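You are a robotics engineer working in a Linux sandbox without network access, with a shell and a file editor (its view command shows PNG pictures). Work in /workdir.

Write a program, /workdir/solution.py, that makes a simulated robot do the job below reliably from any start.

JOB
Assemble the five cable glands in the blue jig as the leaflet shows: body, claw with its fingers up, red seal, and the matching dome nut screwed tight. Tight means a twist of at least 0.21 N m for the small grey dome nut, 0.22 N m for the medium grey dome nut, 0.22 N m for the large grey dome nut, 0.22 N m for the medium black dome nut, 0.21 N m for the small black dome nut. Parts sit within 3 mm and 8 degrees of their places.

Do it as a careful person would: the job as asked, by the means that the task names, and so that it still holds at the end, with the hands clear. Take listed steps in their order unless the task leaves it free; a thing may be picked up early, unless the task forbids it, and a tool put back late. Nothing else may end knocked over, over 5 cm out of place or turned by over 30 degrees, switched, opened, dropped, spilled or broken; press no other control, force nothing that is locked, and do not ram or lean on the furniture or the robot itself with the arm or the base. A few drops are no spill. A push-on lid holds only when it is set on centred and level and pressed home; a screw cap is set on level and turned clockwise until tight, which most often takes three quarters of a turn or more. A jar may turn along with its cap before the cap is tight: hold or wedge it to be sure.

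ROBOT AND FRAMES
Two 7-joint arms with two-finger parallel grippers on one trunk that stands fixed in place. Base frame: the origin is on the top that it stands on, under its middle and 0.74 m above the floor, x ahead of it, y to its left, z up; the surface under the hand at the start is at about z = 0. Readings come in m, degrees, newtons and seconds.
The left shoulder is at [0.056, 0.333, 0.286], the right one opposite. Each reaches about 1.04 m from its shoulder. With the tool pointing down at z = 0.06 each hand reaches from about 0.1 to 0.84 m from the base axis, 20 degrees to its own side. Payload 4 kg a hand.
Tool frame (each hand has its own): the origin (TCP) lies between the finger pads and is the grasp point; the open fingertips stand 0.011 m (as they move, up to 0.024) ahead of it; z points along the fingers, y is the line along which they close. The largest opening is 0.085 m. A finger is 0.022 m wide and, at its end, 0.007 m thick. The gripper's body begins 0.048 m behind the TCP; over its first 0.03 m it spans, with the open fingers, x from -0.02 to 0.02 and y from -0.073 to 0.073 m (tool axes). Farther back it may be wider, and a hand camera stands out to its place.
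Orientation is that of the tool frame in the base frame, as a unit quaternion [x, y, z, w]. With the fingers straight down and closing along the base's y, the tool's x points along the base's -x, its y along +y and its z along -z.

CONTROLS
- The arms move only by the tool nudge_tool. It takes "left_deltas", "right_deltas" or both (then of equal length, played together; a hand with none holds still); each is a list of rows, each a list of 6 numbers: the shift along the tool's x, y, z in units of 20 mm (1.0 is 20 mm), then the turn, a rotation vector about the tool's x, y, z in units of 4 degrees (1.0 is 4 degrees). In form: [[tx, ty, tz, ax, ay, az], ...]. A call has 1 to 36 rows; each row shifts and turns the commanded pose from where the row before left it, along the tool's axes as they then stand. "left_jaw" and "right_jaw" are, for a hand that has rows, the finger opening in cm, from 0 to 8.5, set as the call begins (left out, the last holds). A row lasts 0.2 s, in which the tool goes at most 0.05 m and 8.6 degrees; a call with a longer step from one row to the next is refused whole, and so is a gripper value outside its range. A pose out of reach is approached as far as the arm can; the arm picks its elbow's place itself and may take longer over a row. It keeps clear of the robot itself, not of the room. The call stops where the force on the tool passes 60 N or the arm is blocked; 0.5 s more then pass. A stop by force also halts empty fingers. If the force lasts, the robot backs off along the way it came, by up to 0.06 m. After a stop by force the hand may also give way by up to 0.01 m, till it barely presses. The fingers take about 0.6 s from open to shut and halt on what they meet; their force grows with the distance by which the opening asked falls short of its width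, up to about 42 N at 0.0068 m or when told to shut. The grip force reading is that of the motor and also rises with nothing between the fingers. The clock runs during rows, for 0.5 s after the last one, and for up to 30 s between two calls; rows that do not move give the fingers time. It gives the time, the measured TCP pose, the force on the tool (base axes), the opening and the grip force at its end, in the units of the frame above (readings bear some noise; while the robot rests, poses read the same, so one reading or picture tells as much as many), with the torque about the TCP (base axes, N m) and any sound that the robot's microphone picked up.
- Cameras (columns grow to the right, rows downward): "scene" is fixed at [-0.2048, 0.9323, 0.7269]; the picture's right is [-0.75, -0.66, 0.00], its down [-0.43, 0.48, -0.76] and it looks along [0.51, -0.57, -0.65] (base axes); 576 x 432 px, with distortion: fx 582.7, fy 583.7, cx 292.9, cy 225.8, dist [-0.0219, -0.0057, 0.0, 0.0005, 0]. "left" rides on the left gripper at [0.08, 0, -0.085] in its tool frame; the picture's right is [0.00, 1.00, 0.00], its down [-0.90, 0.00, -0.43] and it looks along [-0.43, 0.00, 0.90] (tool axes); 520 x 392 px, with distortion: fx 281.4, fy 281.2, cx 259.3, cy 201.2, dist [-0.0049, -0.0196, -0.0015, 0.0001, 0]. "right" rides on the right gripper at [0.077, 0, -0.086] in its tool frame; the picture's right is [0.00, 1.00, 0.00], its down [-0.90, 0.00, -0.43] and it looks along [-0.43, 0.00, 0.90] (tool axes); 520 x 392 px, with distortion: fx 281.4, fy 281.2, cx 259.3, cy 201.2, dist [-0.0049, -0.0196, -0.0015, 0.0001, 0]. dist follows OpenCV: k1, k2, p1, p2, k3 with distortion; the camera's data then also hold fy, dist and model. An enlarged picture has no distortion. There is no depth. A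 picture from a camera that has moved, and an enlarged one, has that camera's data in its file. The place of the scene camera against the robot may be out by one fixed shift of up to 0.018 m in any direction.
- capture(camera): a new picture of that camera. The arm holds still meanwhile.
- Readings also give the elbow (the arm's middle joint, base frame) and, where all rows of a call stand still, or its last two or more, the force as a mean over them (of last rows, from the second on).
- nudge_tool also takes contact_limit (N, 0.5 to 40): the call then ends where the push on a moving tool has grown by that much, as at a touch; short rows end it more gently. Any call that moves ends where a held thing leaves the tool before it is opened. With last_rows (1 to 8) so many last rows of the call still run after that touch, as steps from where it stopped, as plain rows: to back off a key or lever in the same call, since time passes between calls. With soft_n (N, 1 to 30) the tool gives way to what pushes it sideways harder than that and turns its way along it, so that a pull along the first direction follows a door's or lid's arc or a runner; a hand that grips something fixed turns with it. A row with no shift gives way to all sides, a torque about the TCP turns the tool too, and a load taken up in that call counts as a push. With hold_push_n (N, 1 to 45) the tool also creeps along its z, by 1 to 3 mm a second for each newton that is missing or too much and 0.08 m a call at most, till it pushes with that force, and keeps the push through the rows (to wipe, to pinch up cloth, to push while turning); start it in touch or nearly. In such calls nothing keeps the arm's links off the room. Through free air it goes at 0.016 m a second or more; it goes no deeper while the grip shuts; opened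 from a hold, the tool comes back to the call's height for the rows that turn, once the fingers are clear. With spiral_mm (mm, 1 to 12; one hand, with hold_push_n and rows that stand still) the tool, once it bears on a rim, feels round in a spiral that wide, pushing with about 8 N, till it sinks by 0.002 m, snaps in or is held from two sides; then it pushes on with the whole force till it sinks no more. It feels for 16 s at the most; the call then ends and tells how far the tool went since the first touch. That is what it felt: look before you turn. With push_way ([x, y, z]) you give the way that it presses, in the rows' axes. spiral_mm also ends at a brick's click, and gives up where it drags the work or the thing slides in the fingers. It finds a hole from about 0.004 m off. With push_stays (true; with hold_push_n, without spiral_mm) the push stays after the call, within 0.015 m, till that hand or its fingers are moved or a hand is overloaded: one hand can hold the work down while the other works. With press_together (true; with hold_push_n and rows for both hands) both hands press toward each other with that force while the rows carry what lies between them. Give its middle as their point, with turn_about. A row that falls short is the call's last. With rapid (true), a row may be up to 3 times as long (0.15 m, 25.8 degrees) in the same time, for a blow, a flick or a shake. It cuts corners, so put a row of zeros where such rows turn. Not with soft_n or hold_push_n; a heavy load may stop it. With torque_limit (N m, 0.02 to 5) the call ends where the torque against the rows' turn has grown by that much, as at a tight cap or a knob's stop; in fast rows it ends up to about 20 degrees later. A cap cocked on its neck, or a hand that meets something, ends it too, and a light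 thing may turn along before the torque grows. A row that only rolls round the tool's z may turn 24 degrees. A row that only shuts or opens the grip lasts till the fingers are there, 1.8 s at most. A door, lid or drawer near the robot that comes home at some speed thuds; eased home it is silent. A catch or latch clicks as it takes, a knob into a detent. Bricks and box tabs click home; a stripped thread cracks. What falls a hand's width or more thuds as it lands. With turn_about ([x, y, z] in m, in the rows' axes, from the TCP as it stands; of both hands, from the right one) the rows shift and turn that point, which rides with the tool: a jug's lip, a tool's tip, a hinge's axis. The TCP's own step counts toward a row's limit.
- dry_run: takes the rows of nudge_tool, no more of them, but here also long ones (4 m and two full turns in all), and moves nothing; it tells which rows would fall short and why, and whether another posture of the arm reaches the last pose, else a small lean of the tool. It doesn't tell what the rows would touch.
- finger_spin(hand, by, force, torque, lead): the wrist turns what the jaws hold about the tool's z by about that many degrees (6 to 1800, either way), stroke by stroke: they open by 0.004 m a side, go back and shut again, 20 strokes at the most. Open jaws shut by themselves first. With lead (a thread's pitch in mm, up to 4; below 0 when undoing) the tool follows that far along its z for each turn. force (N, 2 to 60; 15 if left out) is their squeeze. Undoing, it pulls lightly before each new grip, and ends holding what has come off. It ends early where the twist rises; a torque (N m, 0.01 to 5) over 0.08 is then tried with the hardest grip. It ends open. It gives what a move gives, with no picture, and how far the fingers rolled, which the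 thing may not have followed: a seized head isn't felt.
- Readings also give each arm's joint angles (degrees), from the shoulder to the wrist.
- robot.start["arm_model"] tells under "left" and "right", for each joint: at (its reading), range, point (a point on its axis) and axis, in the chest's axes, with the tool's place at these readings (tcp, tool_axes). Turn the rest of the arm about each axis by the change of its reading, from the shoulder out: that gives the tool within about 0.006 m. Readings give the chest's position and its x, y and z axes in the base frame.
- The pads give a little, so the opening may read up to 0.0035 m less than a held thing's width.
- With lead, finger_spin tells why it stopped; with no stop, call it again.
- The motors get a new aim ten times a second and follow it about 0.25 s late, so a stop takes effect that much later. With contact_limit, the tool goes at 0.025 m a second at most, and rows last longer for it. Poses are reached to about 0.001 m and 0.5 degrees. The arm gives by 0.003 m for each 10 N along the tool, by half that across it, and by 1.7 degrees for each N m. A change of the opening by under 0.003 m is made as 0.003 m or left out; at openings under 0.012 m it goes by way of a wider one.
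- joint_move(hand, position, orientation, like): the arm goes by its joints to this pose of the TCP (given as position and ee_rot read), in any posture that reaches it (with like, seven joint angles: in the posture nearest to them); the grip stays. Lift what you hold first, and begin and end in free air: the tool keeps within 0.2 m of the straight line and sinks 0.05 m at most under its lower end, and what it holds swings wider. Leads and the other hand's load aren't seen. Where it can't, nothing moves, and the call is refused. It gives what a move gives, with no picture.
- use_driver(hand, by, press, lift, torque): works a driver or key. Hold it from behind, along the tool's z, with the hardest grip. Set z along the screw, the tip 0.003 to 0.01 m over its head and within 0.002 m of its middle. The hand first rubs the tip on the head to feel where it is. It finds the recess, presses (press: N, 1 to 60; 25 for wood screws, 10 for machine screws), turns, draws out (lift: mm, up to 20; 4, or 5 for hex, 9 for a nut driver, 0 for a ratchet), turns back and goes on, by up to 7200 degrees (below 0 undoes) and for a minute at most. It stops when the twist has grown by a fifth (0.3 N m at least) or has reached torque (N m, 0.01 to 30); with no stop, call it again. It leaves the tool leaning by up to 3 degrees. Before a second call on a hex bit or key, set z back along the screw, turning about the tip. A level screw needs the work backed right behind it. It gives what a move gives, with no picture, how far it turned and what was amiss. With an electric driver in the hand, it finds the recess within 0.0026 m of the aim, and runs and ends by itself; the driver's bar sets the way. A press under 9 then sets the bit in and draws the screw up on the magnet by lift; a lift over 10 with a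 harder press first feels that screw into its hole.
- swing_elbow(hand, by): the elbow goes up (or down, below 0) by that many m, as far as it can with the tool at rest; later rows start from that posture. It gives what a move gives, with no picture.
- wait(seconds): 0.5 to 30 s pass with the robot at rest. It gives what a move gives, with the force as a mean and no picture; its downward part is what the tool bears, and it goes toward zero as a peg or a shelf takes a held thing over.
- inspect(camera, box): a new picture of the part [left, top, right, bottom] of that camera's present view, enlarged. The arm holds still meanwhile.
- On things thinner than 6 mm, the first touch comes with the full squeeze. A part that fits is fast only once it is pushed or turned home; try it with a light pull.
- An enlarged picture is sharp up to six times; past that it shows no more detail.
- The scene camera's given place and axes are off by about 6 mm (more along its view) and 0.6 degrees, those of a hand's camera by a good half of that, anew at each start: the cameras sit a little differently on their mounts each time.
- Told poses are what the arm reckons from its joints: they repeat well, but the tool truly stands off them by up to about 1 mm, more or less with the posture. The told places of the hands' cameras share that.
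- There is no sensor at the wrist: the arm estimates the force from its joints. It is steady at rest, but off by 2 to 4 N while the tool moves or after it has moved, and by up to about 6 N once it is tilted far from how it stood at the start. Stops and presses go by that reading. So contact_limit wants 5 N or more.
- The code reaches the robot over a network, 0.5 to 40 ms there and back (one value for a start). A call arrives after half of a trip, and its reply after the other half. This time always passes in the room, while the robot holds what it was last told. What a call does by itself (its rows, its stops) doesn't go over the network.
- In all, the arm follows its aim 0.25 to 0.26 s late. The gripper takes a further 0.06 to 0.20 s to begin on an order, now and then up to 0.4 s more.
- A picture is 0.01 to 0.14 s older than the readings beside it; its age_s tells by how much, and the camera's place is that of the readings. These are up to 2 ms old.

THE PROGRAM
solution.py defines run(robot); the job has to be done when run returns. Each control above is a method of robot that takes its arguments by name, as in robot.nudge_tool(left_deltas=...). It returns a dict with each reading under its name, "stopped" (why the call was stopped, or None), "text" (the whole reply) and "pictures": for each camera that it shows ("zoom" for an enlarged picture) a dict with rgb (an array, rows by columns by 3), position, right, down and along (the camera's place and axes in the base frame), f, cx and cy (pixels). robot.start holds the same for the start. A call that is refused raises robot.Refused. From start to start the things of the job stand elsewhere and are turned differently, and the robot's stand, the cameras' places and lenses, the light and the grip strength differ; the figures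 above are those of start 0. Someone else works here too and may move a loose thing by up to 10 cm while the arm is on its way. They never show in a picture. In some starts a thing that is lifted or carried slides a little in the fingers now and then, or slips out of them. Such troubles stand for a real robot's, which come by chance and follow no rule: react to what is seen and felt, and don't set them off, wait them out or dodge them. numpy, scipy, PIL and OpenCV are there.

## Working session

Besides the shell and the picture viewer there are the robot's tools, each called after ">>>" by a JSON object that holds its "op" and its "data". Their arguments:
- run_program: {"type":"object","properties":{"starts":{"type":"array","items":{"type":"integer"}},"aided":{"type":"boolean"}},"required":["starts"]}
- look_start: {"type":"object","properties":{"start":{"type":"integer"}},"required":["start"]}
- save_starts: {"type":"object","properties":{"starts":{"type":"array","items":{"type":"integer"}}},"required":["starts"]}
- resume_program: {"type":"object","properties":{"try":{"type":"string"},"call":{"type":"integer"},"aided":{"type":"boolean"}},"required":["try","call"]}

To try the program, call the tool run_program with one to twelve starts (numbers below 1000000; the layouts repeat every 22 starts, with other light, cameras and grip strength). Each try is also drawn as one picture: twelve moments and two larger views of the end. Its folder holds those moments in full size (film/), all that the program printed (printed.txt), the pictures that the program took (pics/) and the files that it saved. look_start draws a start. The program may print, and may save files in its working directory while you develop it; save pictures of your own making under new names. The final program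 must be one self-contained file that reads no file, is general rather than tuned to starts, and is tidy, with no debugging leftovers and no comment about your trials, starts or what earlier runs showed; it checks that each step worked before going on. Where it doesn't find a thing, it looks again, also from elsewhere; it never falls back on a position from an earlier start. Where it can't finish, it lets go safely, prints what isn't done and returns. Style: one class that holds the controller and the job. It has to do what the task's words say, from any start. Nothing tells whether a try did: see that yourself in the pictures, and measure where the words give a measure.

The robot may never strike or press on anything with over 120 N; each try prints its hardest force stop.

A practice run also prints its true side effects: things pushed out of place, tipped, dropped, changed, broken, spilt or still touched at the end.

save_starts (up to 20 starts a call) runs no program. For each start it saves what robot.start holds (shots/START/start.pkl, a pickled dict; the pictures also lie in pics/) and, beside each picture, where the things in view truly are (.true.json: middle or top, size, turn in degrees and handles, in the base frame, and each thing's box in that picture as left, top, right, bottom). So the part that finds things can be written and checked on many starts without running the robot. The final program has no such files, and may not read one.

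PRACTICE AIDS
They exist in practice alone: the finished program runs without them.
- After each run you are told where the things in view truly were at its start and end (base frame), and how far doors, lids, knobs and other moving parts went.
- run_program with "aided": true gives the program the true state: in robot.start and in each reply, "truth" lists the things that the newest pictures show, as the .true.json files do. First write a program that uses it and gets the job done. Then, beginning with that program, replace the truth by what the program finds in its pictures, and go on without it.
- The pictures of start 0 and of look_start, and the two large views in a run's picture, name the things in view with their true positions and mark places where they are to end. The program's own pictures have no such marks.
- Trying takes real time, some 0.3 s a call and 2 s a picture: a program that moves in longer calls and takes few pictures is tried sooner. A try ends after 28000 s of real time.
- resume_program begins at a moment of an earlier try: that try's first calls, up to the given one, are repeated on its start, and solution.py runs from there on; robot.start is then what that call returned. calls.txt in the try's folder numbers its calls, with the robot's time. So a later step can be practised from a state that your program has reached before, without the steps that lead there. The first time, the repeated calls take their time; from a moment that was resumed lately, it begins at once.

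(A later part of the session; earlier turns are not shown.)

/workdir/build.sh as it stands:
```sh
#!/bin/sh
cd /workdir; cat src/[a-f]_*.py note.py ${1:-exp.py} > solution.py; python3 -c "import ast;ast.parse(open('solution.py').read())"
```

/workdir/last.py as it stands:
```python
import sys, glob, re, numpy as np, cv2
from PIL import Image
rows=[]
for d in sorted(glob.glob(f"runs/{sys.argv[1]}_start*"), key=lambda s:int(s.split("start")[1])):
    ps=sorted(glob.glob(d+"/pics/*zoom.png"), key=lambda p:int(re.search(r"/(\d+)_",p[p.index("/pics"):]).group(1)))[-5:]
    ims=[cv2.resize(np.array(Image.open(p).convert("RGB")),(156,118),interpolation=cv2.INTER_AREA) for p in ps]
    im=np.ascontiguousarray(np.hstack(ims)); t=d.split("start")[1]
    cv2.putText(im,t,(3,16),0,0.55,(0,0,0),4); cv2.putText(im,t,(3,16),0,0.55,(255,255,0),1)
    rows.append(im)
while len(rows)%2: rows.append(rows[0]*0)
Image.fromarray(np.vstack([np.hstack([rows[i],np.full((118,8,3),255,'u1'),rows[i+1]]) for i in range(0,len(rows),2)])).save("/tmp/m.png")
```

>>> {"op": "run_program", "data": {"starts": [96,97,98,99,100,101,102,103,104,105,106,107]}}

```text
start 96: the program ran to its end; ended at 1376 s after 865 calls; force stops 0; side effects: none; picture: runs/038_start96/film.png
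truly, at the start (base frame, m): small grey gland body middle [0.402, 0.231, 0.015], turned -127.0 degrees; small claw middle [0.428, 0.46, 0.009], turned 167.0 degrees; small seal middle [0.142, 0.434, 0.008], turned -65.0 degrees; medium grey gland body middle [0.164, 0.562, 0.015], turned 75.0 degrees; medium claw middle [0.379, 0.414, 0.009], turned -157.0 degrees; medium seal middle [0.345, 0.072, 0.008], turned 42.0 degrees; large grey gland body middle [0.019, 0.21, 0.015], turned -60.0 degrees; large claw middle [0.39, 0.33, 0.009], turned 91.0 degrees; large seal middle [0.546, -0.016, 0.008], turned 44.0 degrees; medium black gland body middle [0.239, 0.08, 0.015], turned -77.0 degrees; medium claw middle [0.446, 0.534, 0.009], turned 25.0 degrees; medium seal middle [0.096, 0.478, 0.008], turned 179.0 degrees; small black gland body middle [0.201, 0.208, 0.015], turned 63.0 degrees; small claw middle [0.359, 0.481, 0.009], turned 104.0 degrees; small grey dome nut middle [0.196, 0.446, 0.012], turned 72.0 degrees; medium grey dome nut middle [0.415, 0.127, 0.012], turned -93.0 degrees
truly, at the end (base frame, m): small grey gland body middle [0.292, 0.449, 0.021], turned -93.0 degrees; small claw middle [0.292, 0.449, 0.035], turned 167.0 degrees; small seal middle [0.292, 0.141, 0.04], turned -136.0 degrees; medium grey gland body middle [0.292, 0.372, 0.021], turned 29.0 degrees; medium claw middle [0.291, 0.217, 0.035], turned 175.0 degrees; medium seal middle [0.293, 0.372, 0.04], turned 79.0 degrees; large grey gland body middle [0.292, 0.295, 0.021], turned 30.0 degrees; large claw middle [0.292, 0.294, 0.035], turned 76.0 degrees; large seal middle [0.292, 0.294, 0.04], turned -76.0 degrees; medium black gland body middle [0.292, 0.218, 0.021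], turned -31.0 degrees; medium claw middle [0.293, 0.372, 0.035], turned 4.0 degrees; medium seal middle [0.291, 0.217, 0.04], turned 78.0 degrees; small black gland body middle [0.292, 0.141, 0.021], turned 89.0 degrees; small claw middle [0.292, 0.141, 0.035], turned 27.0 degrees; small seal middle [0.291, 0.449, 0.04], turned -12.0 degrees; small grey dome nut middle [0.292, 0.449, 0.04], turned 22.0 degrees
All five glands are assembled and tight.

start 97: the program ran to its end; ended at 1111 s after 769 calls; force stops 0; side effects: none; picture: runs/038_start97/film.png
truly, at the start (base frame, m): small grey gland body middle [0.37, 0.178, 0.015], turned -10.0 degrees; small claw middle [0.264, 0.693, 0.009], turned 143.0 degrees; small seal middle [0.144, 0.57, 0.008], turned 103.0 degrees; medium grey gland body middle [0.434, 0.551, 0.015], turned -133.0 degrees; medium claw middle [0.166, 0.467, 0.009], turned 176.0 degrees; large grey gland body middle [0.388, 0.395, 0.015], turned -65.0 degrees; large claw middle [0.211, 0.639, 0.009], turned -89.0 degrees; large seal middle [0.052, 0.12, 0.008], turned -120.0 degrees; medium black gland body middle [0.32, 0.635, 0.015], turned -108.0 degrees; medium claw middle [0.404, 0.646, 0.009], turned 86.0 degrees; medium seal middle [0.187, 0.405, 0.008], turned -91.0 degrees; small black gland body middle [0.438, 0.475, 0.015], turned 97.0 degrees; small claw middle [0.218, 0.518, 0.009], turned -73.0 degrees; small seal middle [0.158, 0.308, 0.008], turned -36.0 degrees; small grey dome nut middle [0.485, 0.644, 0.012], turned 179.0 degrees; medium grey dome nut middle [0.356, 0.481, 0.012], turned -12.0 degrees
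truly, at the end (base frame, m): small grey gland body middle [0.292, 0.549, 0.021], turned 27.0 degrees; small claw middle [0.293, 0.549, 0.035], turned 116.0 degrees; small seal middle [0.294, 0.549, 0.04], turned 64.0 degrees; medium grey gland body middle [0.292, 0.472, 0.021], turned -151.0 degrees; medium claw middle [0.292, 0.471, 0.035], turned 149.0 degrees; medium seal middle [0.293, 0.318, 0.04], turned 96.0 degrees; large grey gland body middle [0.292, 0.395, 0.021], turned -90.0 degrees; large claw middle [0.292, 0.395, 0.035], turned -136.0 degrees; large seal middle [0.293, 0.395, 0.04], turned -76.0 degrees; medium black gland body middle [0.292, 0.318, 0.021], turned -150.0 degrees; medium seal middle [0.293, 0.471, 0.04], turned -106.0 degrees; small black gland body middle [0.292, 0.241, 0.021], turned 27.0 degrees; small claw middle [0.292, 0.242, 0.035], turned -134.0 degrees; small seal middle [0.292, 0.242, 0.04], turned 168.0 degrees; small grey dome nut middle [0.292, 0.549, 0.04], turned 82.0 degrees; medium grey dome nut middle [0.292, 0.472, 0.04], turned -28.0 degrees
All five glands are assembled and tight.

start 98: the program ran to its end; ended at 1161 s after 777 calls; force stops 0; side effects: none; picture: runs/038_start98/film.png
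truly, at the start (base frame, m): small grey gland body middle [0.417, 0.185, 0.015], turned 5.0 degrees; small claw middle [0.414, 0.564, 0.009], turned 112.0 degrees; small seal middle [0.195, 0.589, 0.008], turned -173.0 degrees; medium grey gland body middle [0.043, 0.494, 0.015], turned 0.0 degrees; medium claw middle [0.28, 0.669, 0.009], turned 73.0 degrees; medium seal middle [0.084, 0.427, 0.008], turned -99.0 degrees; large grey gland body middle [0.168, 0.292, 0.015], turned -79.0 degrees; large claw middle [0.09, 0.608, 0.009], turned -98.0 degrees; large seal middle [0.039, 0.09, 0.008], turned -156.0 degrees; medium black gland body middle [0.362, 0.442, 0.015], turned -113.0 degrees; medium claw middle [0.051, 0.677, 0.009], turned -131.0 degrees; medium seal middle [0.042, 0.192, 0.008], turned 15.0 degrees; small black gland body middle [0.172, 0.382, 0.015], turned 151.0 degrees; small claw middle [0.379, 0.374, 0.009], turned -127.0 degrees; small grey dome nut middle [0.435, 0.503, 0.012], turned -29.0 degrees; medium grey dome nut middle [0.404, 0.28, 0.012], turned 110.0 degrees
truly, at the end (base frame, m): small grey gland body middle [0.292, 0.549, 0.021], turned 87.0 degrees; small seal middle [0.291, 0.55, 0.04], turned 169.0 degrees; medium grey gland body middle [0.292, 0.472, 0.021], turned -92.0 degrees; medium claw middle [0.292, 0.318, 0.035], turned 0.0 degrees; large grey gland body middle [0.292, 0.395, 0.021], turned -91.0 degrees; large seal middle [0.29, 0.395, 0.04], turned -139.0 degrees; medium black gland body middle [0.292, 0.318, 0.021], turned -151.0 degrees; medium claw middle [0.291, 0.472, 0.035], turned 155.0 degrees; medium seal middle [0.291, 0.472, 0.04], turned 110.0 degrees; small black gland body middle [0.292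, 0.241, 0.021], turned 87.0 degrees; small claw middle [0.291, 0.549, 0.035], turned -96.0 degrees; small seal middle [0.292, 0.242, 0.04], turned -141.0 degrees; small grey dome nut middle [0.292, 0.549, 0.04], turned -30.0 degrees; medium grey dome nut middle [0.292, 0.472, 0.04], turned 89.0 degrees; large grey dome nut middle [0.292, 0.395, 0.04], turned -105.0 degrees; medium black dome nut middle [0.292, 0.318, 0.04], turned -118.0 degrees
All five glands are assembled and tight.

start 99: the program ran to its end; ended at 1240 s after 796 calls; force stops 0; side effects: none; picture: runs/038_start99/film.png
truly, at the start (base frame, m): small grey gland body middle [0.369, 0.407, 0.015], turned 59.0 degrees; small claw middle [0.244, 0.58, 0.009], turned -31.0 degrees; medium grey gland body middle [0.468, 0.555, 0.015], turned -60.0 degrees; medium claw middle [0.153, 0.259, 0.009], turned -58.0 degrees; medium seal middle [0.432, 0.057, 0.008], turned 147.0 degrees; large grey gland body middle [0.432, 0.253, 0.015], turned -79.0 degrees; large claw middle [0.168, 0.492, 0.009], turned -162.0 degrees; large seal middle [0.203, 0.09, 0.008], turned -69.0 degrees; medium claw middle [0.166, 0.378, 0.009], turned -160.0 degrees; medium seal middle [0.136, 0.111, 0.008], turned 23.0 degrees; small black gland body middle [0.55, 0.029, 0.015], turned 154.0 degrees; small claw middle [0.42, 0.411, 0.009], turned 94.0 degrees; small seal middle [0.199, 0.142, 0.008], turned -96.0 degrees; small grey dome nut middle [0.375, 0.484, 0.012], turned 110.0 degrees; medium grey dome nut middle [0.42, -0.029, 0.012], turned 71.0 degrees; large grey dome nut middle [0.422, 0.13, 0.012], turned -5.0 degrees
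truly, at the end (base frame, m): small grey gland body middle [0.292, 0.449, 0.021], turned 88.0 degrees; small seal middle [0.293, 0.14, 0.04], turned -63.0 degrees; medium grey gland body middle [0.292, 0.372, 0.021], turned -91.0 degrees; medium claw middle [0.293, 0.372, 0.035], turned -5.0 degrees; medium seal middle [0.293, 0.372, 0.04], turned -171.0 degrees; large grey gland body middle [0.292, 0.295, 0.021], turned -30.0 degrees; large claw middle [0.292, 0.295, 0.035], turned 130.0 degrees; large seal middle [0.293, 0.294, 0.04], turned -34.0 degrees; medium black gland body middle [0.292, 0.218, 0.021], turned 89.0 degrees; medium claw middle [0.293, 0.218, 0.035], turned 17.0 degrees; medium seal middle [0.293, 0.218, 0.04], turned 62.0 degrees; small black gland body middle [0.292, 0.141, 0.021], turned -93.0 degrees; small claw middle [0.293, 0.449, 0.035], turned 141.0 degrees; small seal middle [0.293, 0.449, 0.04], turned -36.0 degrees; small grey dome nut middle [0.292, 0.449, 0.04], turned 86.0 degrees; medium grey dome nut middle [0.292, 0.372, 0.04], turned 131.0 degrees
All five glands are assembled and tight.

start 100: the program ran to its end; ended at 1261 s after 832 calls; force stops 1, the hardest at 60 N; side effects: none; picture: runs/038_start100/film.png
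truly, at the start (base frame, m): small grey gland body middle [0.146, 0.267, 0.015], turned -94.0 degrees; small claw middle [0.209, 0.345, 0.009], turned -43.0 degrees; small seal middle [0.145, 0.367, 0.008], turned -93.0 degrees; medium grey gland body middle [0.43, 0.471, 0.015], turned -166.0 degrees; medium claw middle [0.206, 0.505, 0.009], turned -153.0 degrees; medium seal middle [0.342, 0.074, 0.008], turned 178.0 degrees; large grey gland body middle [0.388, 0.295, 0.015], turned -65.0 degrees; large claw middle [0.32, 0.565, 0.009], turned -52.0 degrees; large seal middle [0.208, 0.066, 0.008], turned 121.0 degrees; medium black gland body middle [0.039, 0.429, 0.015], turned 23.0 degrees; medium claw middle [0.44, 0.539, 0.009], turned 81.0 degrees; medium seal middle [0.06, 0.232, 0.008], turned -38.0 degrees; small black gland body middle [0.136, 0.023, 0.015], turned -73.0 degrees; small claw middle [0.132, 0.327, 0.009], turned -153.0 degrees; small seal middle [0.451, 0.062, 0.008], turned 12.0 degrees; small grey dome nut middle [0.51, 0.552, 0.012], turned 24.0 degrees
truly, at the end (base frame, m): small grey gland body middle [0.292, 0.449, 0.021], turned 88.0 degrees; small seal middle [0.291, 0.141, 0.04], turned -38.0 degrees; medium grey gland body middle [0.292, 0.372, 0.021], turned -151.0 degrees; medium claw middle [0.291, 0.218, 0.035], turned 121.0 degrees; medium seal middle [0.292, 0.372, 0.04], turned -152.0 degrees; large grey gland body middle [0.292, 0.295, 0.021], turned -90.0 degrees; large seal middle [0.292, 0.296, 0.04], turned 161.0 degrees; medium black gland body middle [0.292, 0.218, 0.021], turned -91.0 degrees; medium claw middle [0.292, 0.371, 0.035], turned 52.0 degrees; medium seal middle [0.291, 0.218, 0.04], turned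 39.0 degrees; small black gland body middle [0.292, 0.141, 0.021], turned -93.0 degrees; small claw middle [0.292, 0.449, 0.035], turned 15.0 degrees; small grey dome nut middle [0.292, 0.449, 0.04], turned -103.0 degrees; medium grey dome nut middle [0.292, 0.372, 0.04], turned 71.0 degrees; large grey dome nut middle [0.292, 0.295, 0.04], turned -133.0 degrees; medium black dome nut middle [0.292, 0.218, 0.04], turned -92.0 degrees
All five glands are assembled and tight.

start 101: the program ran to its end; ended at 1285 s after 829 calls; force stops 1, the hardest at 60 N; side effects: none; picture: runs/038_start101/film.png
truly, at the start (base frame, m): small grey gland body middle [0.311, 0.233, 0.015], turned -30.0 degrees; small claw middle [0.208, 0.682, 0.009], turned -83.0 degrees; small seal middle [0.077, 0.255, 0.008], turned -78.0 degrees; medium grey gland body middle [0.297, 0.665, 0.015], turned 3.0 degrees; medium claw middle [0.374, 0.686, 0.009], turned -173.0 degrees; medium seal middle [0.09, 0.539, 0.008], turned -37.0 degrees; large grey gland body middle [0.333, 0.433, 0.015], turned -89.0 degrees; large claw middle [0.035, 0.711, 0.009], turned -87.0 degrees; large seal middle [0.184, 0.239, 0.008], turned 33.0 degrees; medium black gland body middle [0.334, 0.529, 0.015], turned -91.0 degrees; medium claw middle [0.12, 0.625, 0.009], turned -71.0 degrees; medium seal middle [0.085, 0.407, 0.008], turned 173.0 degrees; small black gland body middle [0.374, 0.24, 0.015], turned -94.0 degrees; small claw middle [-0.013, 0.44, 0.009], turned 79.0 degrees; small seal middle [0.096, 0.13, 0.008], turned 46.0 degrees; small grey dome nut middle [0.341, 0.595, 0.012], turned 101.0 degrees
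truly, at the end (base frame, m): small grey gland body middle [0.242, 0.599, 0.021], turned 29.0 degrees; small seal middle [0.242, 0.291, 0.04], turned 90.0 degrees; medium grey gland body middle [0.242, 0.522, 0.021], turned -31.0 degrees; medium claw middle [0.242, 0.521, 0.035], turned 178.0 degrees; large grey gland body middle [0.242, 0.445, 0.021], turned -91.0 degrees; large seal middle [0.243, 0.444, 0.04], turned 100.0 degrees; medium black gland body middle [0.242, 0.368, 0.021], turned -91.0 degrees; medium seal middle [0.244, 0.367, 0.04], turned 97.0 degrees; small black gland body middle [0.242, 0.291, 0.021], turned -92.0 degrees; small claw middle [0.242, 0.291, 0.035], turned -60.0 degrees; small seal middle [0.243, 0.599, 0.04], turned 170.0 degrees; small grey dome nut middle [0.242, 0.599, 0.04], turned 49.0 degrees; medium grey dome nut middle [0.242, 0.522, 0.04], turned 160.0 degrees; large grey dome nut middle [0.242, 0.445, 0.04], turned 91.0 degrees; medium black dome nut middle [0.242, 0.368, 0.04], turned -51.0 degrees; small black dome nut middle [0.242, 0.291, 0.04], turned -148.0 degrees
All five glands are assembled and tight.

start 102: the program ran to its end; ended at 1259 s after 814 calls; force stops 0; side effects: none; picture: runs/038_start102/film.png
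truly, at the start (base frame, m): small grey gland body middle [0.371, 0.53, 0.015], turned -104.0 degrees; small claw middle [0.309, 0.787, 0.009], turned -134.0 degrees; small seal middle [0.103, 0.407, 0.008], turned 74.0 degrees; medium grey gland body middle [0.221, 0.74, 0.015], turned -130.0 degrees; medium claw middle [0.367, 0.299, 0.009], turned 101.0 degrees; medium seal middle [0.199, 0.528, 0.008], turned -82.0 degrees; large grey gland body middle [0.406, 0.661, 0.015], turned 91.0 degrees; large claw middle [0.015, 0.658, 0.009], turned -114.0 degrees; large seal middle [0.232, 0.269, 0.008], turned 100.0 degrees; medium black gland body middle [0.202, 0.604, 0.015], turned -11.0 degrees; medium claw middle [0.134, 0.524, 0.009], turned 158.0 degrees; medium seal middle [0.383, 0.394, 0.008], turned 15.0 degrees; small black gland body middle [0.152, 0.316, 0.015], turned -138.0 degrees; small claw middle [0.122, 0.623, 0.009], turned -39.0 degrees; small seal middle [0.191, 0.463, 0.008], turned -139.0 degrees; small grey dome nut middle [0.34, 0.735, 0.012], turned 100.0 degrees
truly, at the end (base frame, m): small grey gland body middle [0.292, 0.649, 0.021], turned -92.0 degrees; small seal middle [0.293, 0.649, 0.04], turned -68.0 degrees; medium grey gland body middle [0.292, 0.572, 0.021], turned -150.0 degrees; medium claw middle [0.291, 0.418, 0.035], turned 125.0 degrees; medium seal middle [0.292, 0.418, 0.04], turned -116.0 degrees; large grey gland body middle [0.292, 0.495, 0.021], turned 90.0 degrees; large seal middle [0.293, 0.494, 0.04], turned 161.0 degrees; medium black gland body middle [0.292, 0.418, 0.021], turned -31.0 degrees; medium claw middle [0.292, 0.572, 0.035], turned 138.0 degrees; medium seal middle [0.293, 0.572, 0.04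], turned 37.0 degrees; small black gland body middle [0.292, 0.341, 0.021], turned -91.0 degrees; small claw middle [0.292, 0.341, 0.035], turned -121.0 degrees; small seal middle [0.293, 0.341, 0.04], turned 167.0 degrees; small grey dome nut middle [0.292, 0.649, 0.04], turned 48.0 degrees; medium grey dome nut middle [0.292, 0.572, 0.04], turned -75.0 degrees; large grey dome nut middle [0.292, 0.495, 0.04], turned -145.0 degrees
All five glands are assembled and tight.

start 103: the program ran to its end; ended at 1097 s after 758 calls; force stops 0; side effects: none; picture: runs/038_start103/film.png
truly, at the start (base frame, m): small grey gland body middle [0.507, 0.222, 0.015], turned -109.0 degrees; small claw middle [0.421, 0.696, 0.009], turned 116.0 degrees; small seal middle [0.166, 0.271, 0.008], turned 95.0 degrees; medium grey gland body middle [0.362, 0.727, 0.015], turned 8.0 degrees; medium claw middle [0.322, 0.258, 0.009], turned -67.0 degrees; medium seal middle [0.126, 0.454, 0.008], turned -116.0 degrees; large grey gland body middle [0.178, 0.577, 0.015], turned 6.0 degrees; large claw middle [0.128, 0.657, 0.009], turned -66.0 degrees; large seal middle [0.166, 0.393, 0.008], turned 72.0 degrees; medium black gland body middle [0.182, 0.734, 0.015], turned 66.0 degrees; medium claw middle [0.252, 0.752, 0.009], turned 142.0 degrees; medium seal middle [0.083, 0.582, 0.008], turned -60.0 degrees; small black gland body middle [0.428, 0.198, 0.015], turned -142.0 degrees; small claw middle [0.375, 0.673, 0.009], turned 7.0 degrees; small seal middle [0.188, 0.449, 0.008], turned -79.0 degrees; small grey dome nut middle [0.371, 0.617, 0.012], turned -154.0 degrees
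truly, at the end (base frame, m): small grey gland body middle [0.292, 0.649, 0.021], turned -32.0 degrees; small claw middle [0.292, 0.648, 0.035], turned 114.0 degrees; small seal middle [0.293, 0.341, 0.04], turned 148.0 degrees; medium grey gland body middle [0.292, 0.572, 0.021], turned 29.0 degrees; medium claw middle [0.293, 0.572, 0.035], turned 15.0 degrees; medium seal middle [0.292, 0.418, 0.04], turned -167.0 degrees; large grey gland body middle [0.292, 0.495, 0.021], turned -30.0 degrees; large claw middle [0.293, 0.496, 0.035], turned -112.0 degrees; large seal middle [0.294, 0.495, 0.04], turned 91.0 degrees; medium black gland body middle [0.292, 0.418, 0.021], turned 29.0 degrees; medium seal middle [0.294, 0.572, 0.04], turned -112.0 degrees; small black gland body middle [0.292, 0.341, 0.021], turned -152.0 degrees; small claw middle [0.292, 0.341, 0.035], turned -43.0 degrees; small seal middle [0.293, 0.649, 0.04], turned -87.0 degrees; small grey dome nut middle [0.292, 0.649, 0.04], turned 165.0 degrees; medium grey dome nut middle [0.292, 0.572, 0.04], turned -25.0 degrees
All five glands are assembled and tight.

start 104: the program ran to its end; ended at 1400 s after 858 calls; force stops 0; side effects: none; picture: runs/038_start104/film.png
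truly, at the start (base frame, m): small grey gland body middle [0.525, -0.01, 0.015], turned -26.0 degrees; small seal middle [0.05, 0.238, 0.008], turned -38.0 degrees; medium grey gland body middle [0.493, 0.547, 0.015], turned -78.0 degrees; medium claw middle [0.241, 0.567, 0.009], turned 122.0 degrees; medium seal middle [0.151, 0.26, 0.008], turned -61.0 degrees; large grey gland body middle [0.172, 0.474, 0.015], turned -54.0 degrees; large claw middle [0.167, 0.381, 0.009], turned -51.0 degrees; large seal middle [0.09, 0.166, 0.008], turned 147.0 degrees; medium black gland body middle [0.392, 0.492, 0.015], turned -122.0 degrees; medium claw middle [0.38, 0.219, 0.009], turned -30.0 degrees; medium seal middle [0.139, 0.317, 0.008], turned -119.0 degrees; small black gland body middle [0.431, 0.031, 0.015], turned 48.0 degrees; small claw middle [0.205, 0.317, 0.009], turned -39.0 degrees; small seal middle [0.121, 0.079, 0.008], turned -8.0 degrees; small grey dome nut middle [0.325, 0.501, 0.012], turned 92.0 degrees; medium grey dome nut middle [0.436, 0.111, 0.012], turned -60.0 degrees
truly, at the end (base frame, m): small grey gland body middle [0.292, 0.449, 0.021], turned -93.0 degrees; small claw middle [0.291, 0.449, 0.035], turned 86.0 degrees; small seal middle [0.291, 0.141, 0.04], turned 15.0 degrees; medium grey gland body middle [0.292, 0.372, 0.021], turned -151.0 degrees; medium claw middle [0.291, 0.218, 0.035], turned 40.0 degrees; medium seal middle [0.291, 0.218, 0.04], turned -50.0 degrees; large grey gland body middle [0.292, 0.295, 0.021], turned -90.0 degrees; large claw middle [0.292, 0.295, 0.035], turned -72.0 degrees; large seal middle [0.291, 0.295, 0.04], turned -148.0 degrees; medium black gland body middle [0.292, 0.218,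 0.021], turned -151.0 degrees; medium claw middle [0.292, 0.372, 0.035], turned 0.0 degrees; medium seal middle [0.292, 0.373, 0.04], turned -72.0 degrees; small black gland body middle [0.292, 0.141, 0.021], turned 28.0 degrees; small seal middle [0.29, 0.449, 0.04], turned -61.0 degrees; small grey dome nut middle [0.292, 0.449, 0.04], turned 22.0 degrees; medium grey dome nut middle [0.292, 0.372, 0.04], turned 7.0 degrees
All five glands are assembled and tight.

start 105: the program ran to its end; ended at 1129 s after 775 calls; force stops 0; side effects: none; picture: runs/038_start105/film.png
truly, at the start (base frame, m): small grey gland body middle [0.377, 0.271, 0.015], turned -90.0 degrees; small claw middle [0.108, 0.729, 0.009], turned 5.0 degrees; small seal middle [0.177, 0.527, 0.008], turned 156.0 degrees; medium grey gland body middle [0.217, 0.689, 0.015], turned -48.0 degrees; medium claw middle [0.105, 0.662, 0.009], turned -92.0 degrees; medium seal middle [0.128, 0.525, 0.008], turned -35.0 degrees; large grey gland body middle [0.357, 0.476, 0.015], turned 92.0 degrees; large claw middle [0.292, 0.748, 0.009], turned 143.0 degrees; medium black gland body middle [0.43, 0.569, 0.015], turned -65.0 degrees; medium claw middle [0.134, 0.4, 0.009], turned -71.0 degrees; medium seal middle [0.176, 0.451, 0.008], turned -178.0 degrees; small black gland body middle [0.2, 0.358, 0.015], turned -120.0 degrees; small claw middle [0.445, 0.761, 0.009], turned 95.0 degrees; small seal middle [0.198, 0.266, 0.008], turned 124.0 degrees; small grey dome nut middle [0.362, 0.731, 0.012], turned -90.0 degrees; medium grey dome nut middle [0.376, 0.378, 0.012], turned -139.0 degrees
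truly, at the end (base frame, m): small grey gland body middle [0.292, 0.649, 0.021], turned -31.0 degrees; small claw middle [0.292, 0.649, 0.035], turned -39.0 degrees; small seal middle [0.292, 0.649, 0.04], turned 147.0 degrees; medium grey gland body middle [0.292, 0.572, 0.021], turned -90.0 degrees; medium claw middle [0.292, 0.572, 0.035], turned -127.0 degrees; medium seal middle [0.291, 0.417, 0.04], turned -83.0 degrees; large grey gland body middle [0.292, 0.495, 0.021], turned 89.0 degrees; large seal middle [0.291, 0.494, 0.04], turned 140.0 degrees; medium black gland body middle [0.292, 0.418, 0.021], turned -91.0 degrees; medium claw middle [0.291, 0.417, 0.035], turned -94.0 degrees; medium seal middle [0.292, 0.572, 0.04], turned 177.0 degrees; small black gland body middle [0.292, 0.341, 0.021], turned -153.0 degrees; small claw middle [0.293, 0.341, 0.035], turned 38.0 degrees; small seal middle [0.293, 0.341, 0.04], turned 136.0 degrees; small grey dome nut middle [0.292, 0.649, 0.04], turned -137.0 degrees; medium grey dome nut middle [0.292, 0.572, 0.04], turned -139.0 degrees
All five glands are assembled and tight.

start 106: the program ran to its end; ended at 1129 s after 772 calls; force stops 0; side effects: none; picture: runs/038_start106/film.png
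truly, at the start (base frame, m): small grey gland body middle [0.19, 0.515, 0.015], turned -20.0 degrees; small claw middle [0.205, 0.575, 0.009], turned -175.0 degrees; medium grey gland body middle [0.132, 0.692, 0.015], turned -99.0 degrees; medium claw middle [0.146, 0.315, 0.009], turned -132.0 degrees; medium seal middle [0.095, 0.632, 0.008], turned -153.0 degrees; large grey gland body middle [0.352, 0.604, 0.015], turned -98.0 degrees; large claw middle [0.249, 0.747, 0.009], turned -170.0 degrees; large seal middle [0.211, 0.312, 0.008], turned 155.0 degrees; medium black gland body middle [0.107, 0.445, 0.015], turned 21.0 degrees; medium claw middle [0.429, 0.768, 0.009], turned -167.0 degrees; medium seal middle [0.438, 0.194, 0.008], turned -146.0 degrees; small black gland body middle [0.372, 0.502, 0.015], turned 154.0 degrees; small claw middle [0.182, 0.376, 0.009], turned 142.0 degrees; small seal middle [0.359, 0.333, 0.008], turned -63.0 degrees; small grey dome nut middle [0.445, 0.627, 0.012], turned -70.0 degrees; medium grey dome nut middle [0.515, 0.211, 0.012], turned -93.0 degrees
truly, at the end (base frame, m): small grey gland body middle [0.292, 0.649, 0.021], turned -33.0 degrees; small claw middle [0.292, 0.649, 0.035], turned 172.0 degrees; small seal middle [0.292, 0.341, 0.04], turned 78.0 degrees; medium grey gland body middle [0.292, 0.572, 0.021], turned -150.0 degrees; medium claw middle [0.292, 0.418, 0.035], turned 16.0 degrees; medium seal middle [0.292, 0.418, 0.04], turned 139.0 degrees; large grey gland body middle [0.292, 0.495, 0.021], turned -89.0 degrees; large claw middle [0.291, 0.494, 0.035], turned 153.0 degrees; large seal middle [0.29, 0.494, 0.04], turned -164.0 degrees; medium black gland body middle [0.292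, 0.418, 0.021], turned -30.0 degrees; medium claw middle [0.291, 0.572, 0.035], turned -174.0 degrees; medium seal middle [0.29, 0.572, 0.04], turned -91.0 degrees; small black gland body middle [0.292, 0.341, 0.021], turned 148.0 degrees; small claw middle [0.292, 0.341, 0.035], turned 133.0 degrees; small seal middle [0.292, 0.65, 0.04], turned -17.0 degrees; small grey dome nut middle [0.292, 0.649, 0.04], turned -71.0 degrees
All five glands are assembled and tight.

start 107: the program ran to its end; ended at 1214 s after 784 calls; force stops 0; side effects: none; picture: runs/038_start107/film.png
truly, at the start (base frame, m): small grey gland body middle [0.393, 0.659, 0.015], turned 155.0 degrees; small claw middle [0.202, 0.682, 0.009], turned -46.0 degrees; small seal middle [0.368, 0.415, 0.008], turned 139.0 degrees; medium grey gland body middle [0.353, 0.582, 0.015], turned 174.0 degrees; medium claw middle [0.375, 0.778, 0.009], turned 130.0 degrees; medium seal middle [0.438, 0.276, 0.008], turned 101.0 degrees; large grey gland body middle [0.418, 0.571, 0.015], turned 1.0 degrees; large claw middle [0.078, 0.712, 0.009], turned -140.0 degrees; large seal middle [0.058, 0.582, 0.008], turned 112.0 degrees; medium black gland body middle [0.216, 0.433, 0.015], turned -138.0 degrees; medium claw middle [0.277, 0.781, 0.009], turned -67.0 degrees; medium seal middle [0.374, 0.264, 0.008], turned -152.0 degrees; small black gland body middle [0.166, 0.308, 0.015], turned -72.0 degrees; small claw middle [0.096, 0.651, 0.009], turned 118.0 degrees; small seal middle [0.306, 0.246, 0.008], turned -18.0 degrees; small grey dome nut middle [0.379, 0.487, 0.012], turned 169.0 degrees
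truly, at the end (base frame, m): small grey gland body middle [0.292, 0.649, 0.021], turned 147.0 degrees; small claw middle [0.292, 0.649, 0.035], turned -73.0 degrees; small seal middle [0.293, 0.649, 0.04], turned 169.0 degrees; medium grey gland body middle [0.292, 0.572, 0.021], turned 149.0 degrees; medium seal middle [0.294, 0.419, 0.04], turned 123.0 degrees; large grey gland body middle [0.292, 0.495, 0.021], turned 29.0 degrees; large claw middle [0.292, 0.495, 0.035], turned 171.0 degrees; large seal middle [0.293, 0.495, 0.04], turned 50.0 degrees; medium black gland body middle [0.292, 0.418, 0.021], turned -150.0 degrees; medium seal middle [0.293, 0.572, 0.04], turned -99.0 degrees; small black gland body middle [0.292, 0.341, 0.021], turned -91.0 degrees; small claw middle [0.292, 0.341, 0.035], turned 42.0 degrees; small seal middle [0.292, 0.341, 0.04], turned 9.0 degrees; small grey dome nut middle [0.292, 0.649, 0.04], turned 164.0 degrees; medium grey dome nut middle [0.292, 0.572, 0.04], turned 102.0 degrees; large grey dome nut middle [0.292, 0.495, 0.04], turned 152.0 degrees
All five glands are assembled and tight.
```

```bash
cd /workdir; ls runs/038_start100 | head; for s in 100 101; do echo == $s; head -c 600 runs/038_start$s/calls.txt | head -3; grep -n -i -E "force|stop|60" runs/038_start$s/calls.txt | grep -v -E "torque|as much as" | grep -i -E "stop|60 N" | cut -c1-300 | head; done; python3 last.py 038
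```

```text
calls.txt
film
film.png
pics
printed.txt
solution.py
== 100
1 1.1 s wait
2 1.1 s capture
3 4.0 s joint_move
== 101
1 1.1 s wait
2 1.1 s capture
3 4.2 s joint_move
```

View /tmp/m.png

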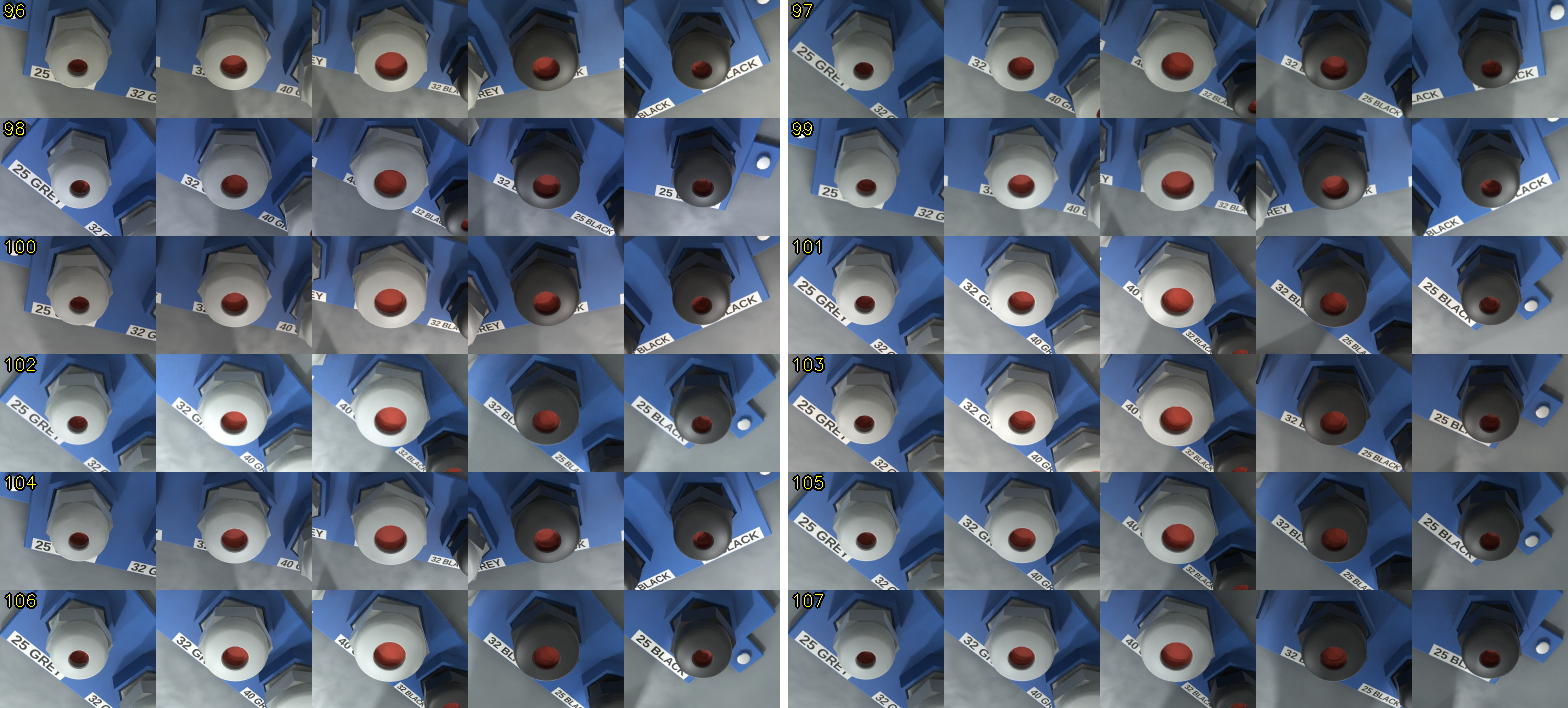

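```bash
cd /workdir && cp solution.py final_038.py && cat exp.py note.py | head -50; for s in 100 101; do awk '{c=substr($4,1,1); if($4=="inspect")c="i"; if($4=="nudge_tool")c="n"; if($4=="joint_move")c="J"; printf "%s", c}END{print ""}' runs/038_start$s/calls.txt | sed 's/JiJninni/\n&/g' | cut -c1-130; echo; done; ./build.sh
```

```text
class Spy:
    def __init__(self, robot):
        self.robot, self.truth = robot, None

    def __getattr__(self, name):
        return getattr(self.robot, name)

    def inspect(self, **k):
        r = self.robot.inspect(**k)
        self.truth = r.get("truth")
        return r


class Logged(GlandAssembler):
    truth = property(lambda self: self.robot.truth)


def run(robot):
    Logged(Spy(robot)).assemble()


    def note(self, *items):
        with open("log.txt", "a") as f:
            print("%.0f" % self.state["t"], *[np.round(i, 4 if i.size and np.abs(i).max() < 0.9 and i.size > 3 else 2 if i.size and np.abs(i).max() > 0.9 else 3).tolist() if isinstance(i, (np.ndarray, np.floating)) else i for i in items], file=f)

    def dump(self, tag, view, part, **more):
        import pickle
        if view is None or not hasattr(view, "picture"):
            return
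        keep = lambda t: SimpleNamespace(kind=t.kind, size=t.size, black=t.black, centre=t.centre.copy(), turn=t.turn.copy())
        picture = dict(view.picture)
        picture["rgb"] = cv2.imencode(".png", np.asarray(picture["rgb"], np.uint8))[1]
        with open("views.pkl", "ab") as f:
            pickle.dump(dict(tag=tag, t=self.state["t"], part=dict(vars(part)), picture=picture, error=self.camera_error, state={k: v for k, v in self.state.items() if k.startswith("left")},
                             things=[keep(t) for t in self.things()], jig=self.jig, mount=self.mount, truth=getattr(self, "truth", None), boards=self.boards, clutter=self.clutter, **more), f)
wcJJciiiJiiiJiiiJiiiJiiiJiiiJicJicJicJicJicJicJicJicJic
JiJninninniinnninni
JiJninninniinnninni
JiJninninnJiJi
JiJninninniniinnninni
JiJninninnininn
JiJninninniinnninni
JiJninninniinnninni
JiJninninniinnninni
JiJninninniinnninni
JiJninninniinnninni
JiJninninniinnninni
JiJninninniinnninni
JiJninninnininn
JiJninninniinnninni
JiJninninnininnn
JiJninninniinnninni
JiJninninniinnninni
JiJninninniinnninni
JiJninninnininnn
JiJninninniinnninni
JiJninninniinnninninJnnnnnnnnnnnnnnnnnnnnnnnnnnnnnnnnnnnnnnnnnnnnnnnnnnnnnnnnnnnnnnnnnnnnnnni
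JiJninninniinnninninJnnnnnnnnnnnnnnnnnnnnnnnnnnnnnnnnnnnnnnnnnnnnnnnnnnnnnnnnnnnnnnnnnnnnnnni
JiJninninniinnninninJnnnnnnnnnnnnnnnnnnnnnnnnnnnnnnnnnnnnnnnnnnnniJiJnninninniinnninninJnnnnnnnnnnnnnnnnnnnnnnnnnnnnnnnnnnnnnnnnnn
JiJninninJiJi
JiJninninniinnninninJnnnnnnnnnnnnnnnnnnnnnnnnnnnnnnnnnnnnnnnnnnnnnniJiJiJiJiJin

wcJJciiiJiiiJiiiJiiiJiiiJiiiJicJicJicJicJicJicJicJicJic
JiJninninniinnninni
JiJninninniinnninni
JiJninninniinnninni
JiJninninniinnninni
JiJninninniinnninni
JiJninninniinnninni
JiJninninniinnninni
JiJninninniinnninni
JiJninninniinnninni
JiJninninniinnninni
JiJninninnininn
JiJninninniinnninni
JiJninninniinnninni
JiJninninnininn
JiJninninniinnninni
JiJninninnininn
JiJninninniinnninni
JiJninninniinnninniJiJniJiJiJiJiJi
JiJninninniinnninninJnnnnnnnnnnnnnnnnnnnnnnnnnnnnnnnnnnnnnnnnnnnnnnnnnnnnnnnnnnnnnnnnnnnnnnni
JiJninninniinnninninJnnnnnnnnnnnnnnnnnnnnnnnnnnnnnnnnnnnnnnnnnnnnnni
JiJninninniinnninninJnnnnnnnnnnnnnnnnnnnnnnnnnnnnnnnnnnnnnnnnnnnnnnnnnnnnnnnnnnnnnnnnnnnnnnnni
JiJninninniinnninninJnnnnnnnnnnnnnnnnnnnnnnnnnnnnnnnnnnnnnnnnnnnnnnnnni
JiJninninniinnninninJnnnnnnnnnnnnnnnnnnnnnnnnnnnnnnnnnnnnnnnnnnnnnnnnnnnnnnnnnnnnnnnnnnnnnniJiJiJiJiJin
```

>>> {"op": "run_program", "data": {"starts": [100,101]}}

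```text
start 100: the program ran to its end; ended at 1240 s after 835 calls; force stops 0; side effects: none; picture: runs/039_start100/film.png
truly, at the start (base frame, m): small grey gland body middle [0.146, 0.267, 0.015], turned -94.0 degrees; small claw middle [0.209, 0.345, 0.009], turned -43.0 degrees; small seal middle [0.145, 0.367, 0.008], turned -93.0 degrees; medium grey gland body middle [0.43, 0.471, 0.015], turned -166.0 degrees; medium claw middle [0.206, 0.505, 0.009], turned -153.0 degrees; medium seal middle [0.342, 0.074, 0.008], turned 178.0 degrees; large grey gland body middle [0.388, 0.295, 0.015], turned -65.0 degrees; large claw middle [0.32, 0.565, 0.009], turned -52.0 degrees; large seal middle [0.208, 0.066, 0.008], turned 121.0 degrees; medium black gland body middle [0.039, 0.429, 0.015], turned 23.0 degrees; medium claw middle [0.44, 0.539, 0.009], turned 81.0 degrees; medium seal middle [0.06, 0.232, 0.008], turned -38.0 degrees; small black gland body middle [0.136, 0.023, 0.015], turned -73.0 degrees; small claw middle [0.132, 0.327, 0.009], turned -153.0 degrees; small seal middle [0.451, 0.062, 0.008], turned 12.0 degrees; small grey dome nut middle [0.51, 0.552, 0.012], turned 24.0 degrees
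truly, at the end (base frame, m): small grey gland body middle [0.292, 0.449, 0.021], turned -151.0 degrees; small seal middle [0.291, 0.141, 0.04], turned -27.0 degrees; medium grey gland body middle [0.292, 0.372, 0.021], turned -152.0 degrees; medium claw middle [0.291, 0.218, 0.035], turned 118.0 degrees; medium seal middle [0.293, 0.372, 0.04], turned -150.0 degrees; large grey gland body middle [0.292, 0.295, 0.021], turned -90.0 degrees; large seal middle [0.292, 0.295, 0.04], turned -179.0 degrees; medium black gland body middle [0.292, 0.218, 0.021], turned -92.0 degrees; medium claw middle [0.292, 0.372, 0.035], turned 54.0 degrees; medium seal middle [0.291, 0.219, 0.04], turned 35.0 degrees; small black gland body middle [0.292, 0.141, 0.021], turned -91.0 degrees; small claw middle [0.291, 0.141, 0.035], turned -35.0 degrees; small grey dome nut middle [0.292, 0.449, 0.04], turned -99.0 degrees; medium grey dome nut middle [0.292, 0.372, 0.04], turned 78.0 degrees; large grey dome nut middle [0.292, 0.295, 0.04], turned -135.0 degrees; medium black dome nut middle [0.292, 0.218, 0.04], turned -89.0 degrees
All five glands are assembled and tight.

start 101: the program ran to its end; ended at 1226 s after 812 calls; force stops 0; side effects: none; picture: runs/039_start101/film.png
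truly, at the start (base frame, m): small grey gland body middle [0.311, 0.233, 0.015], turned -30.0 degrees; small claw middle [0.208, 0.682, 0.009], turned -83.0 degrees; small seal middle [0.077, 0.255, 0.008], turned -78.0 degrees; medium grey gland body middle [0.297, 0.665, 0.015], turned 3.0 degrees; medium claw middle [0.374, 0.686, 0.009], turned -173.0 degrees; medium seal middle [0.09, 0.539, 0.008], turned -37.0 degrees; large grey gland body middle [0.333, 0.433, 0.015], turned -89.0 degrees; large claw middle [0.035, 0.711, 0.009], turned -87.0 degrees; large seal middle [0.184, 0.239, 0.008], turned 33.0 degrees; medium black gland body middle [0.334, 0.529, 0.015], turned -91.0 degrees; medium claw middle [0.12, 0.625, 0.009], turned -71.0 degrees; medium seal middle [0.085, 0.407, 0.008], turned 173.0 degrees; small black gland body middle [0.374, 0.24, 0.015], turned -94.0 degrees; small claw middle [-0.013, 0.44, 0.009], turned 79.0 degrees; small seal middle [0.096, 0.13, 0.008], turned 46.0 degrees; small grey dome nut middle [0.341, 0.595, 0.012], turned 101.0 degrees
truly, at the end (base frame, m): small grey gland body middle [0.242, 0.599, 0.021], turned 29.0 degrees; small seal middle [0.243, 0.291, 0.04], turned 94.0 degrees; medium grey gland body middle [0.242, 0.522, 0.021], turned -30.0 degrees; medium claw middle [0.242, 0.522, 0.035], turned 179.0 degrees; large grey gland body middle [0.242, 0.445, 0.021], turned -91.0 degrees; large seal middle [0.241, 0.445, 0.04], turned 99.0 degrees; medium black gland body middle [0.242, 0.368, 0.021], turned -91.0 degrees; medium seal middle [0.243, 0.368, 0.04], turned 99.0 degrees; small black gland body middle [0.242, 0.291, 0.021], turned -91.0 degrees; small claw middle [0.242, 0.291, 0.035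], turned -56.0 degrees; small seal middle [0.242, 0.599, 0.04], turned 170.0 degrees; small grey dome nut middle [0.242, 0.599, 0.04], turned 46.0 degrees; medium grey dome nut middle [0.242, 0.522, 0.04], turned 161.0 degrees; large grey dome nut middle [0.242, 0.445, 0.04], turned 28.0 degrees; medium black dome nut middle [0.242, 0.368, 0.04], turned -54.0 degrees; small black dome nut middle [0.242, 0.291, 0.04], turned -143.0 degrees
All five glands are assembled and tight.
```

```bash
cd /workdir; cat > cmp.py <<'EOF'
import sys,difflib
def rd(r):
    L=[l.split() for l in open(f"runs/{r}/calls.txt")]
    t=[float(l[1]) for l in L]
    return [(int(l[0]),t[i],t[i]-(t[i-1] if i else 0),l[3][0] if l[3]!="joint_move" else "J"," ".join(l[4:])) for i,l in enumerate(L)]
for s in (100,101):
    a,b=rd(f"038_start{s}"),rd(f"039_start{s}")
    print("==",s,set(x[4] for x in a))
    m=difflib.SequenceMatcher(None,"".join(x[3] for x in a),"".join(x[3] for x in b),autojunk=False)
    for op,i,j,k,l in m.get_opcodes():
        if op!="equal": print(op,"call",a[min(i,len(a)-1)][:2],"".join(x[3] for x in a[i:j])[:50],"| t",b[min(k,len(b)-1)][1],"".join(x[3] for x in b[k:l])[:50])
EOF
python3 cmp.py; for s in 100 101; do grep -E "MISLAID|STOP|REFUSED| fly|pinned" runs/039_start$s/log.txt | cut -c1-150; echo; done
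```

```text
== 100 {''}
delete call (104, 134.0) J | t 135.2 
replace call (106, 141.4) J | t 139.4 n
insert call (108, 156.1)  | t 140.6 nn
delete call (117, 175.6) ni | t 155.8 
delete call (211, 305.5) iinnninni | t 282.2 
delete call (223, 318.4) ninninniinnninn | t 288.5 
insert call (322, 438.6)  | t 396.1 inn
insert call (326, 441.6)  | t 401.4 iJiJ
insert call (327, 445.6)  | t 408.6 inninniinnninniJi
insert call (365, 491.6)  | t 478.1 JiJninninnininnn
delete call (510, 716.5) n | t 725.1 
delete call (533, 741.1) n | t 750.0 
delete call (750, 1117.8) JiJiJiJninnin | t 1127.3 
insert call (821, 1248.3)  | t 1225.8 nnn
== 101 {''}
insert call (310, 366.8)  | t 367.5 innninniJiJninninni
delete call (386, 471.2) JiJniJiJiJiJiJiJiJninninniinnninni | t 495.3 
delete call (422, 558.7) nnnnnnnnnnnnnnnnnnnnnnnnnnnnnnnnnnnnnnnnnnnnnnnnnn | t 498.0 
insert call (817, 1273.6)  | t 927.6 iJiJninninniinnninninJnnnnnnnnnnnnnnnnnnnnnnnnnnnn
281   STOP stopped in row 5 (left hand): the held thing left the tool; the commanded pose is now the measured one [0.3, 0.3, -1.1] [0.253, 0.135, 0.09
281   MISLAID seal 2 [0.249, 0.138, 0.057] stopped in row 5 (left hand): the held thing left the tool; the commanded pose is now the measured one
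288   pinned [0.235, 0.093, 0.0] tilt 1 0.91 low -0.0

373   fly 0 41.7 True
1041   fly 0 44.0 True
```

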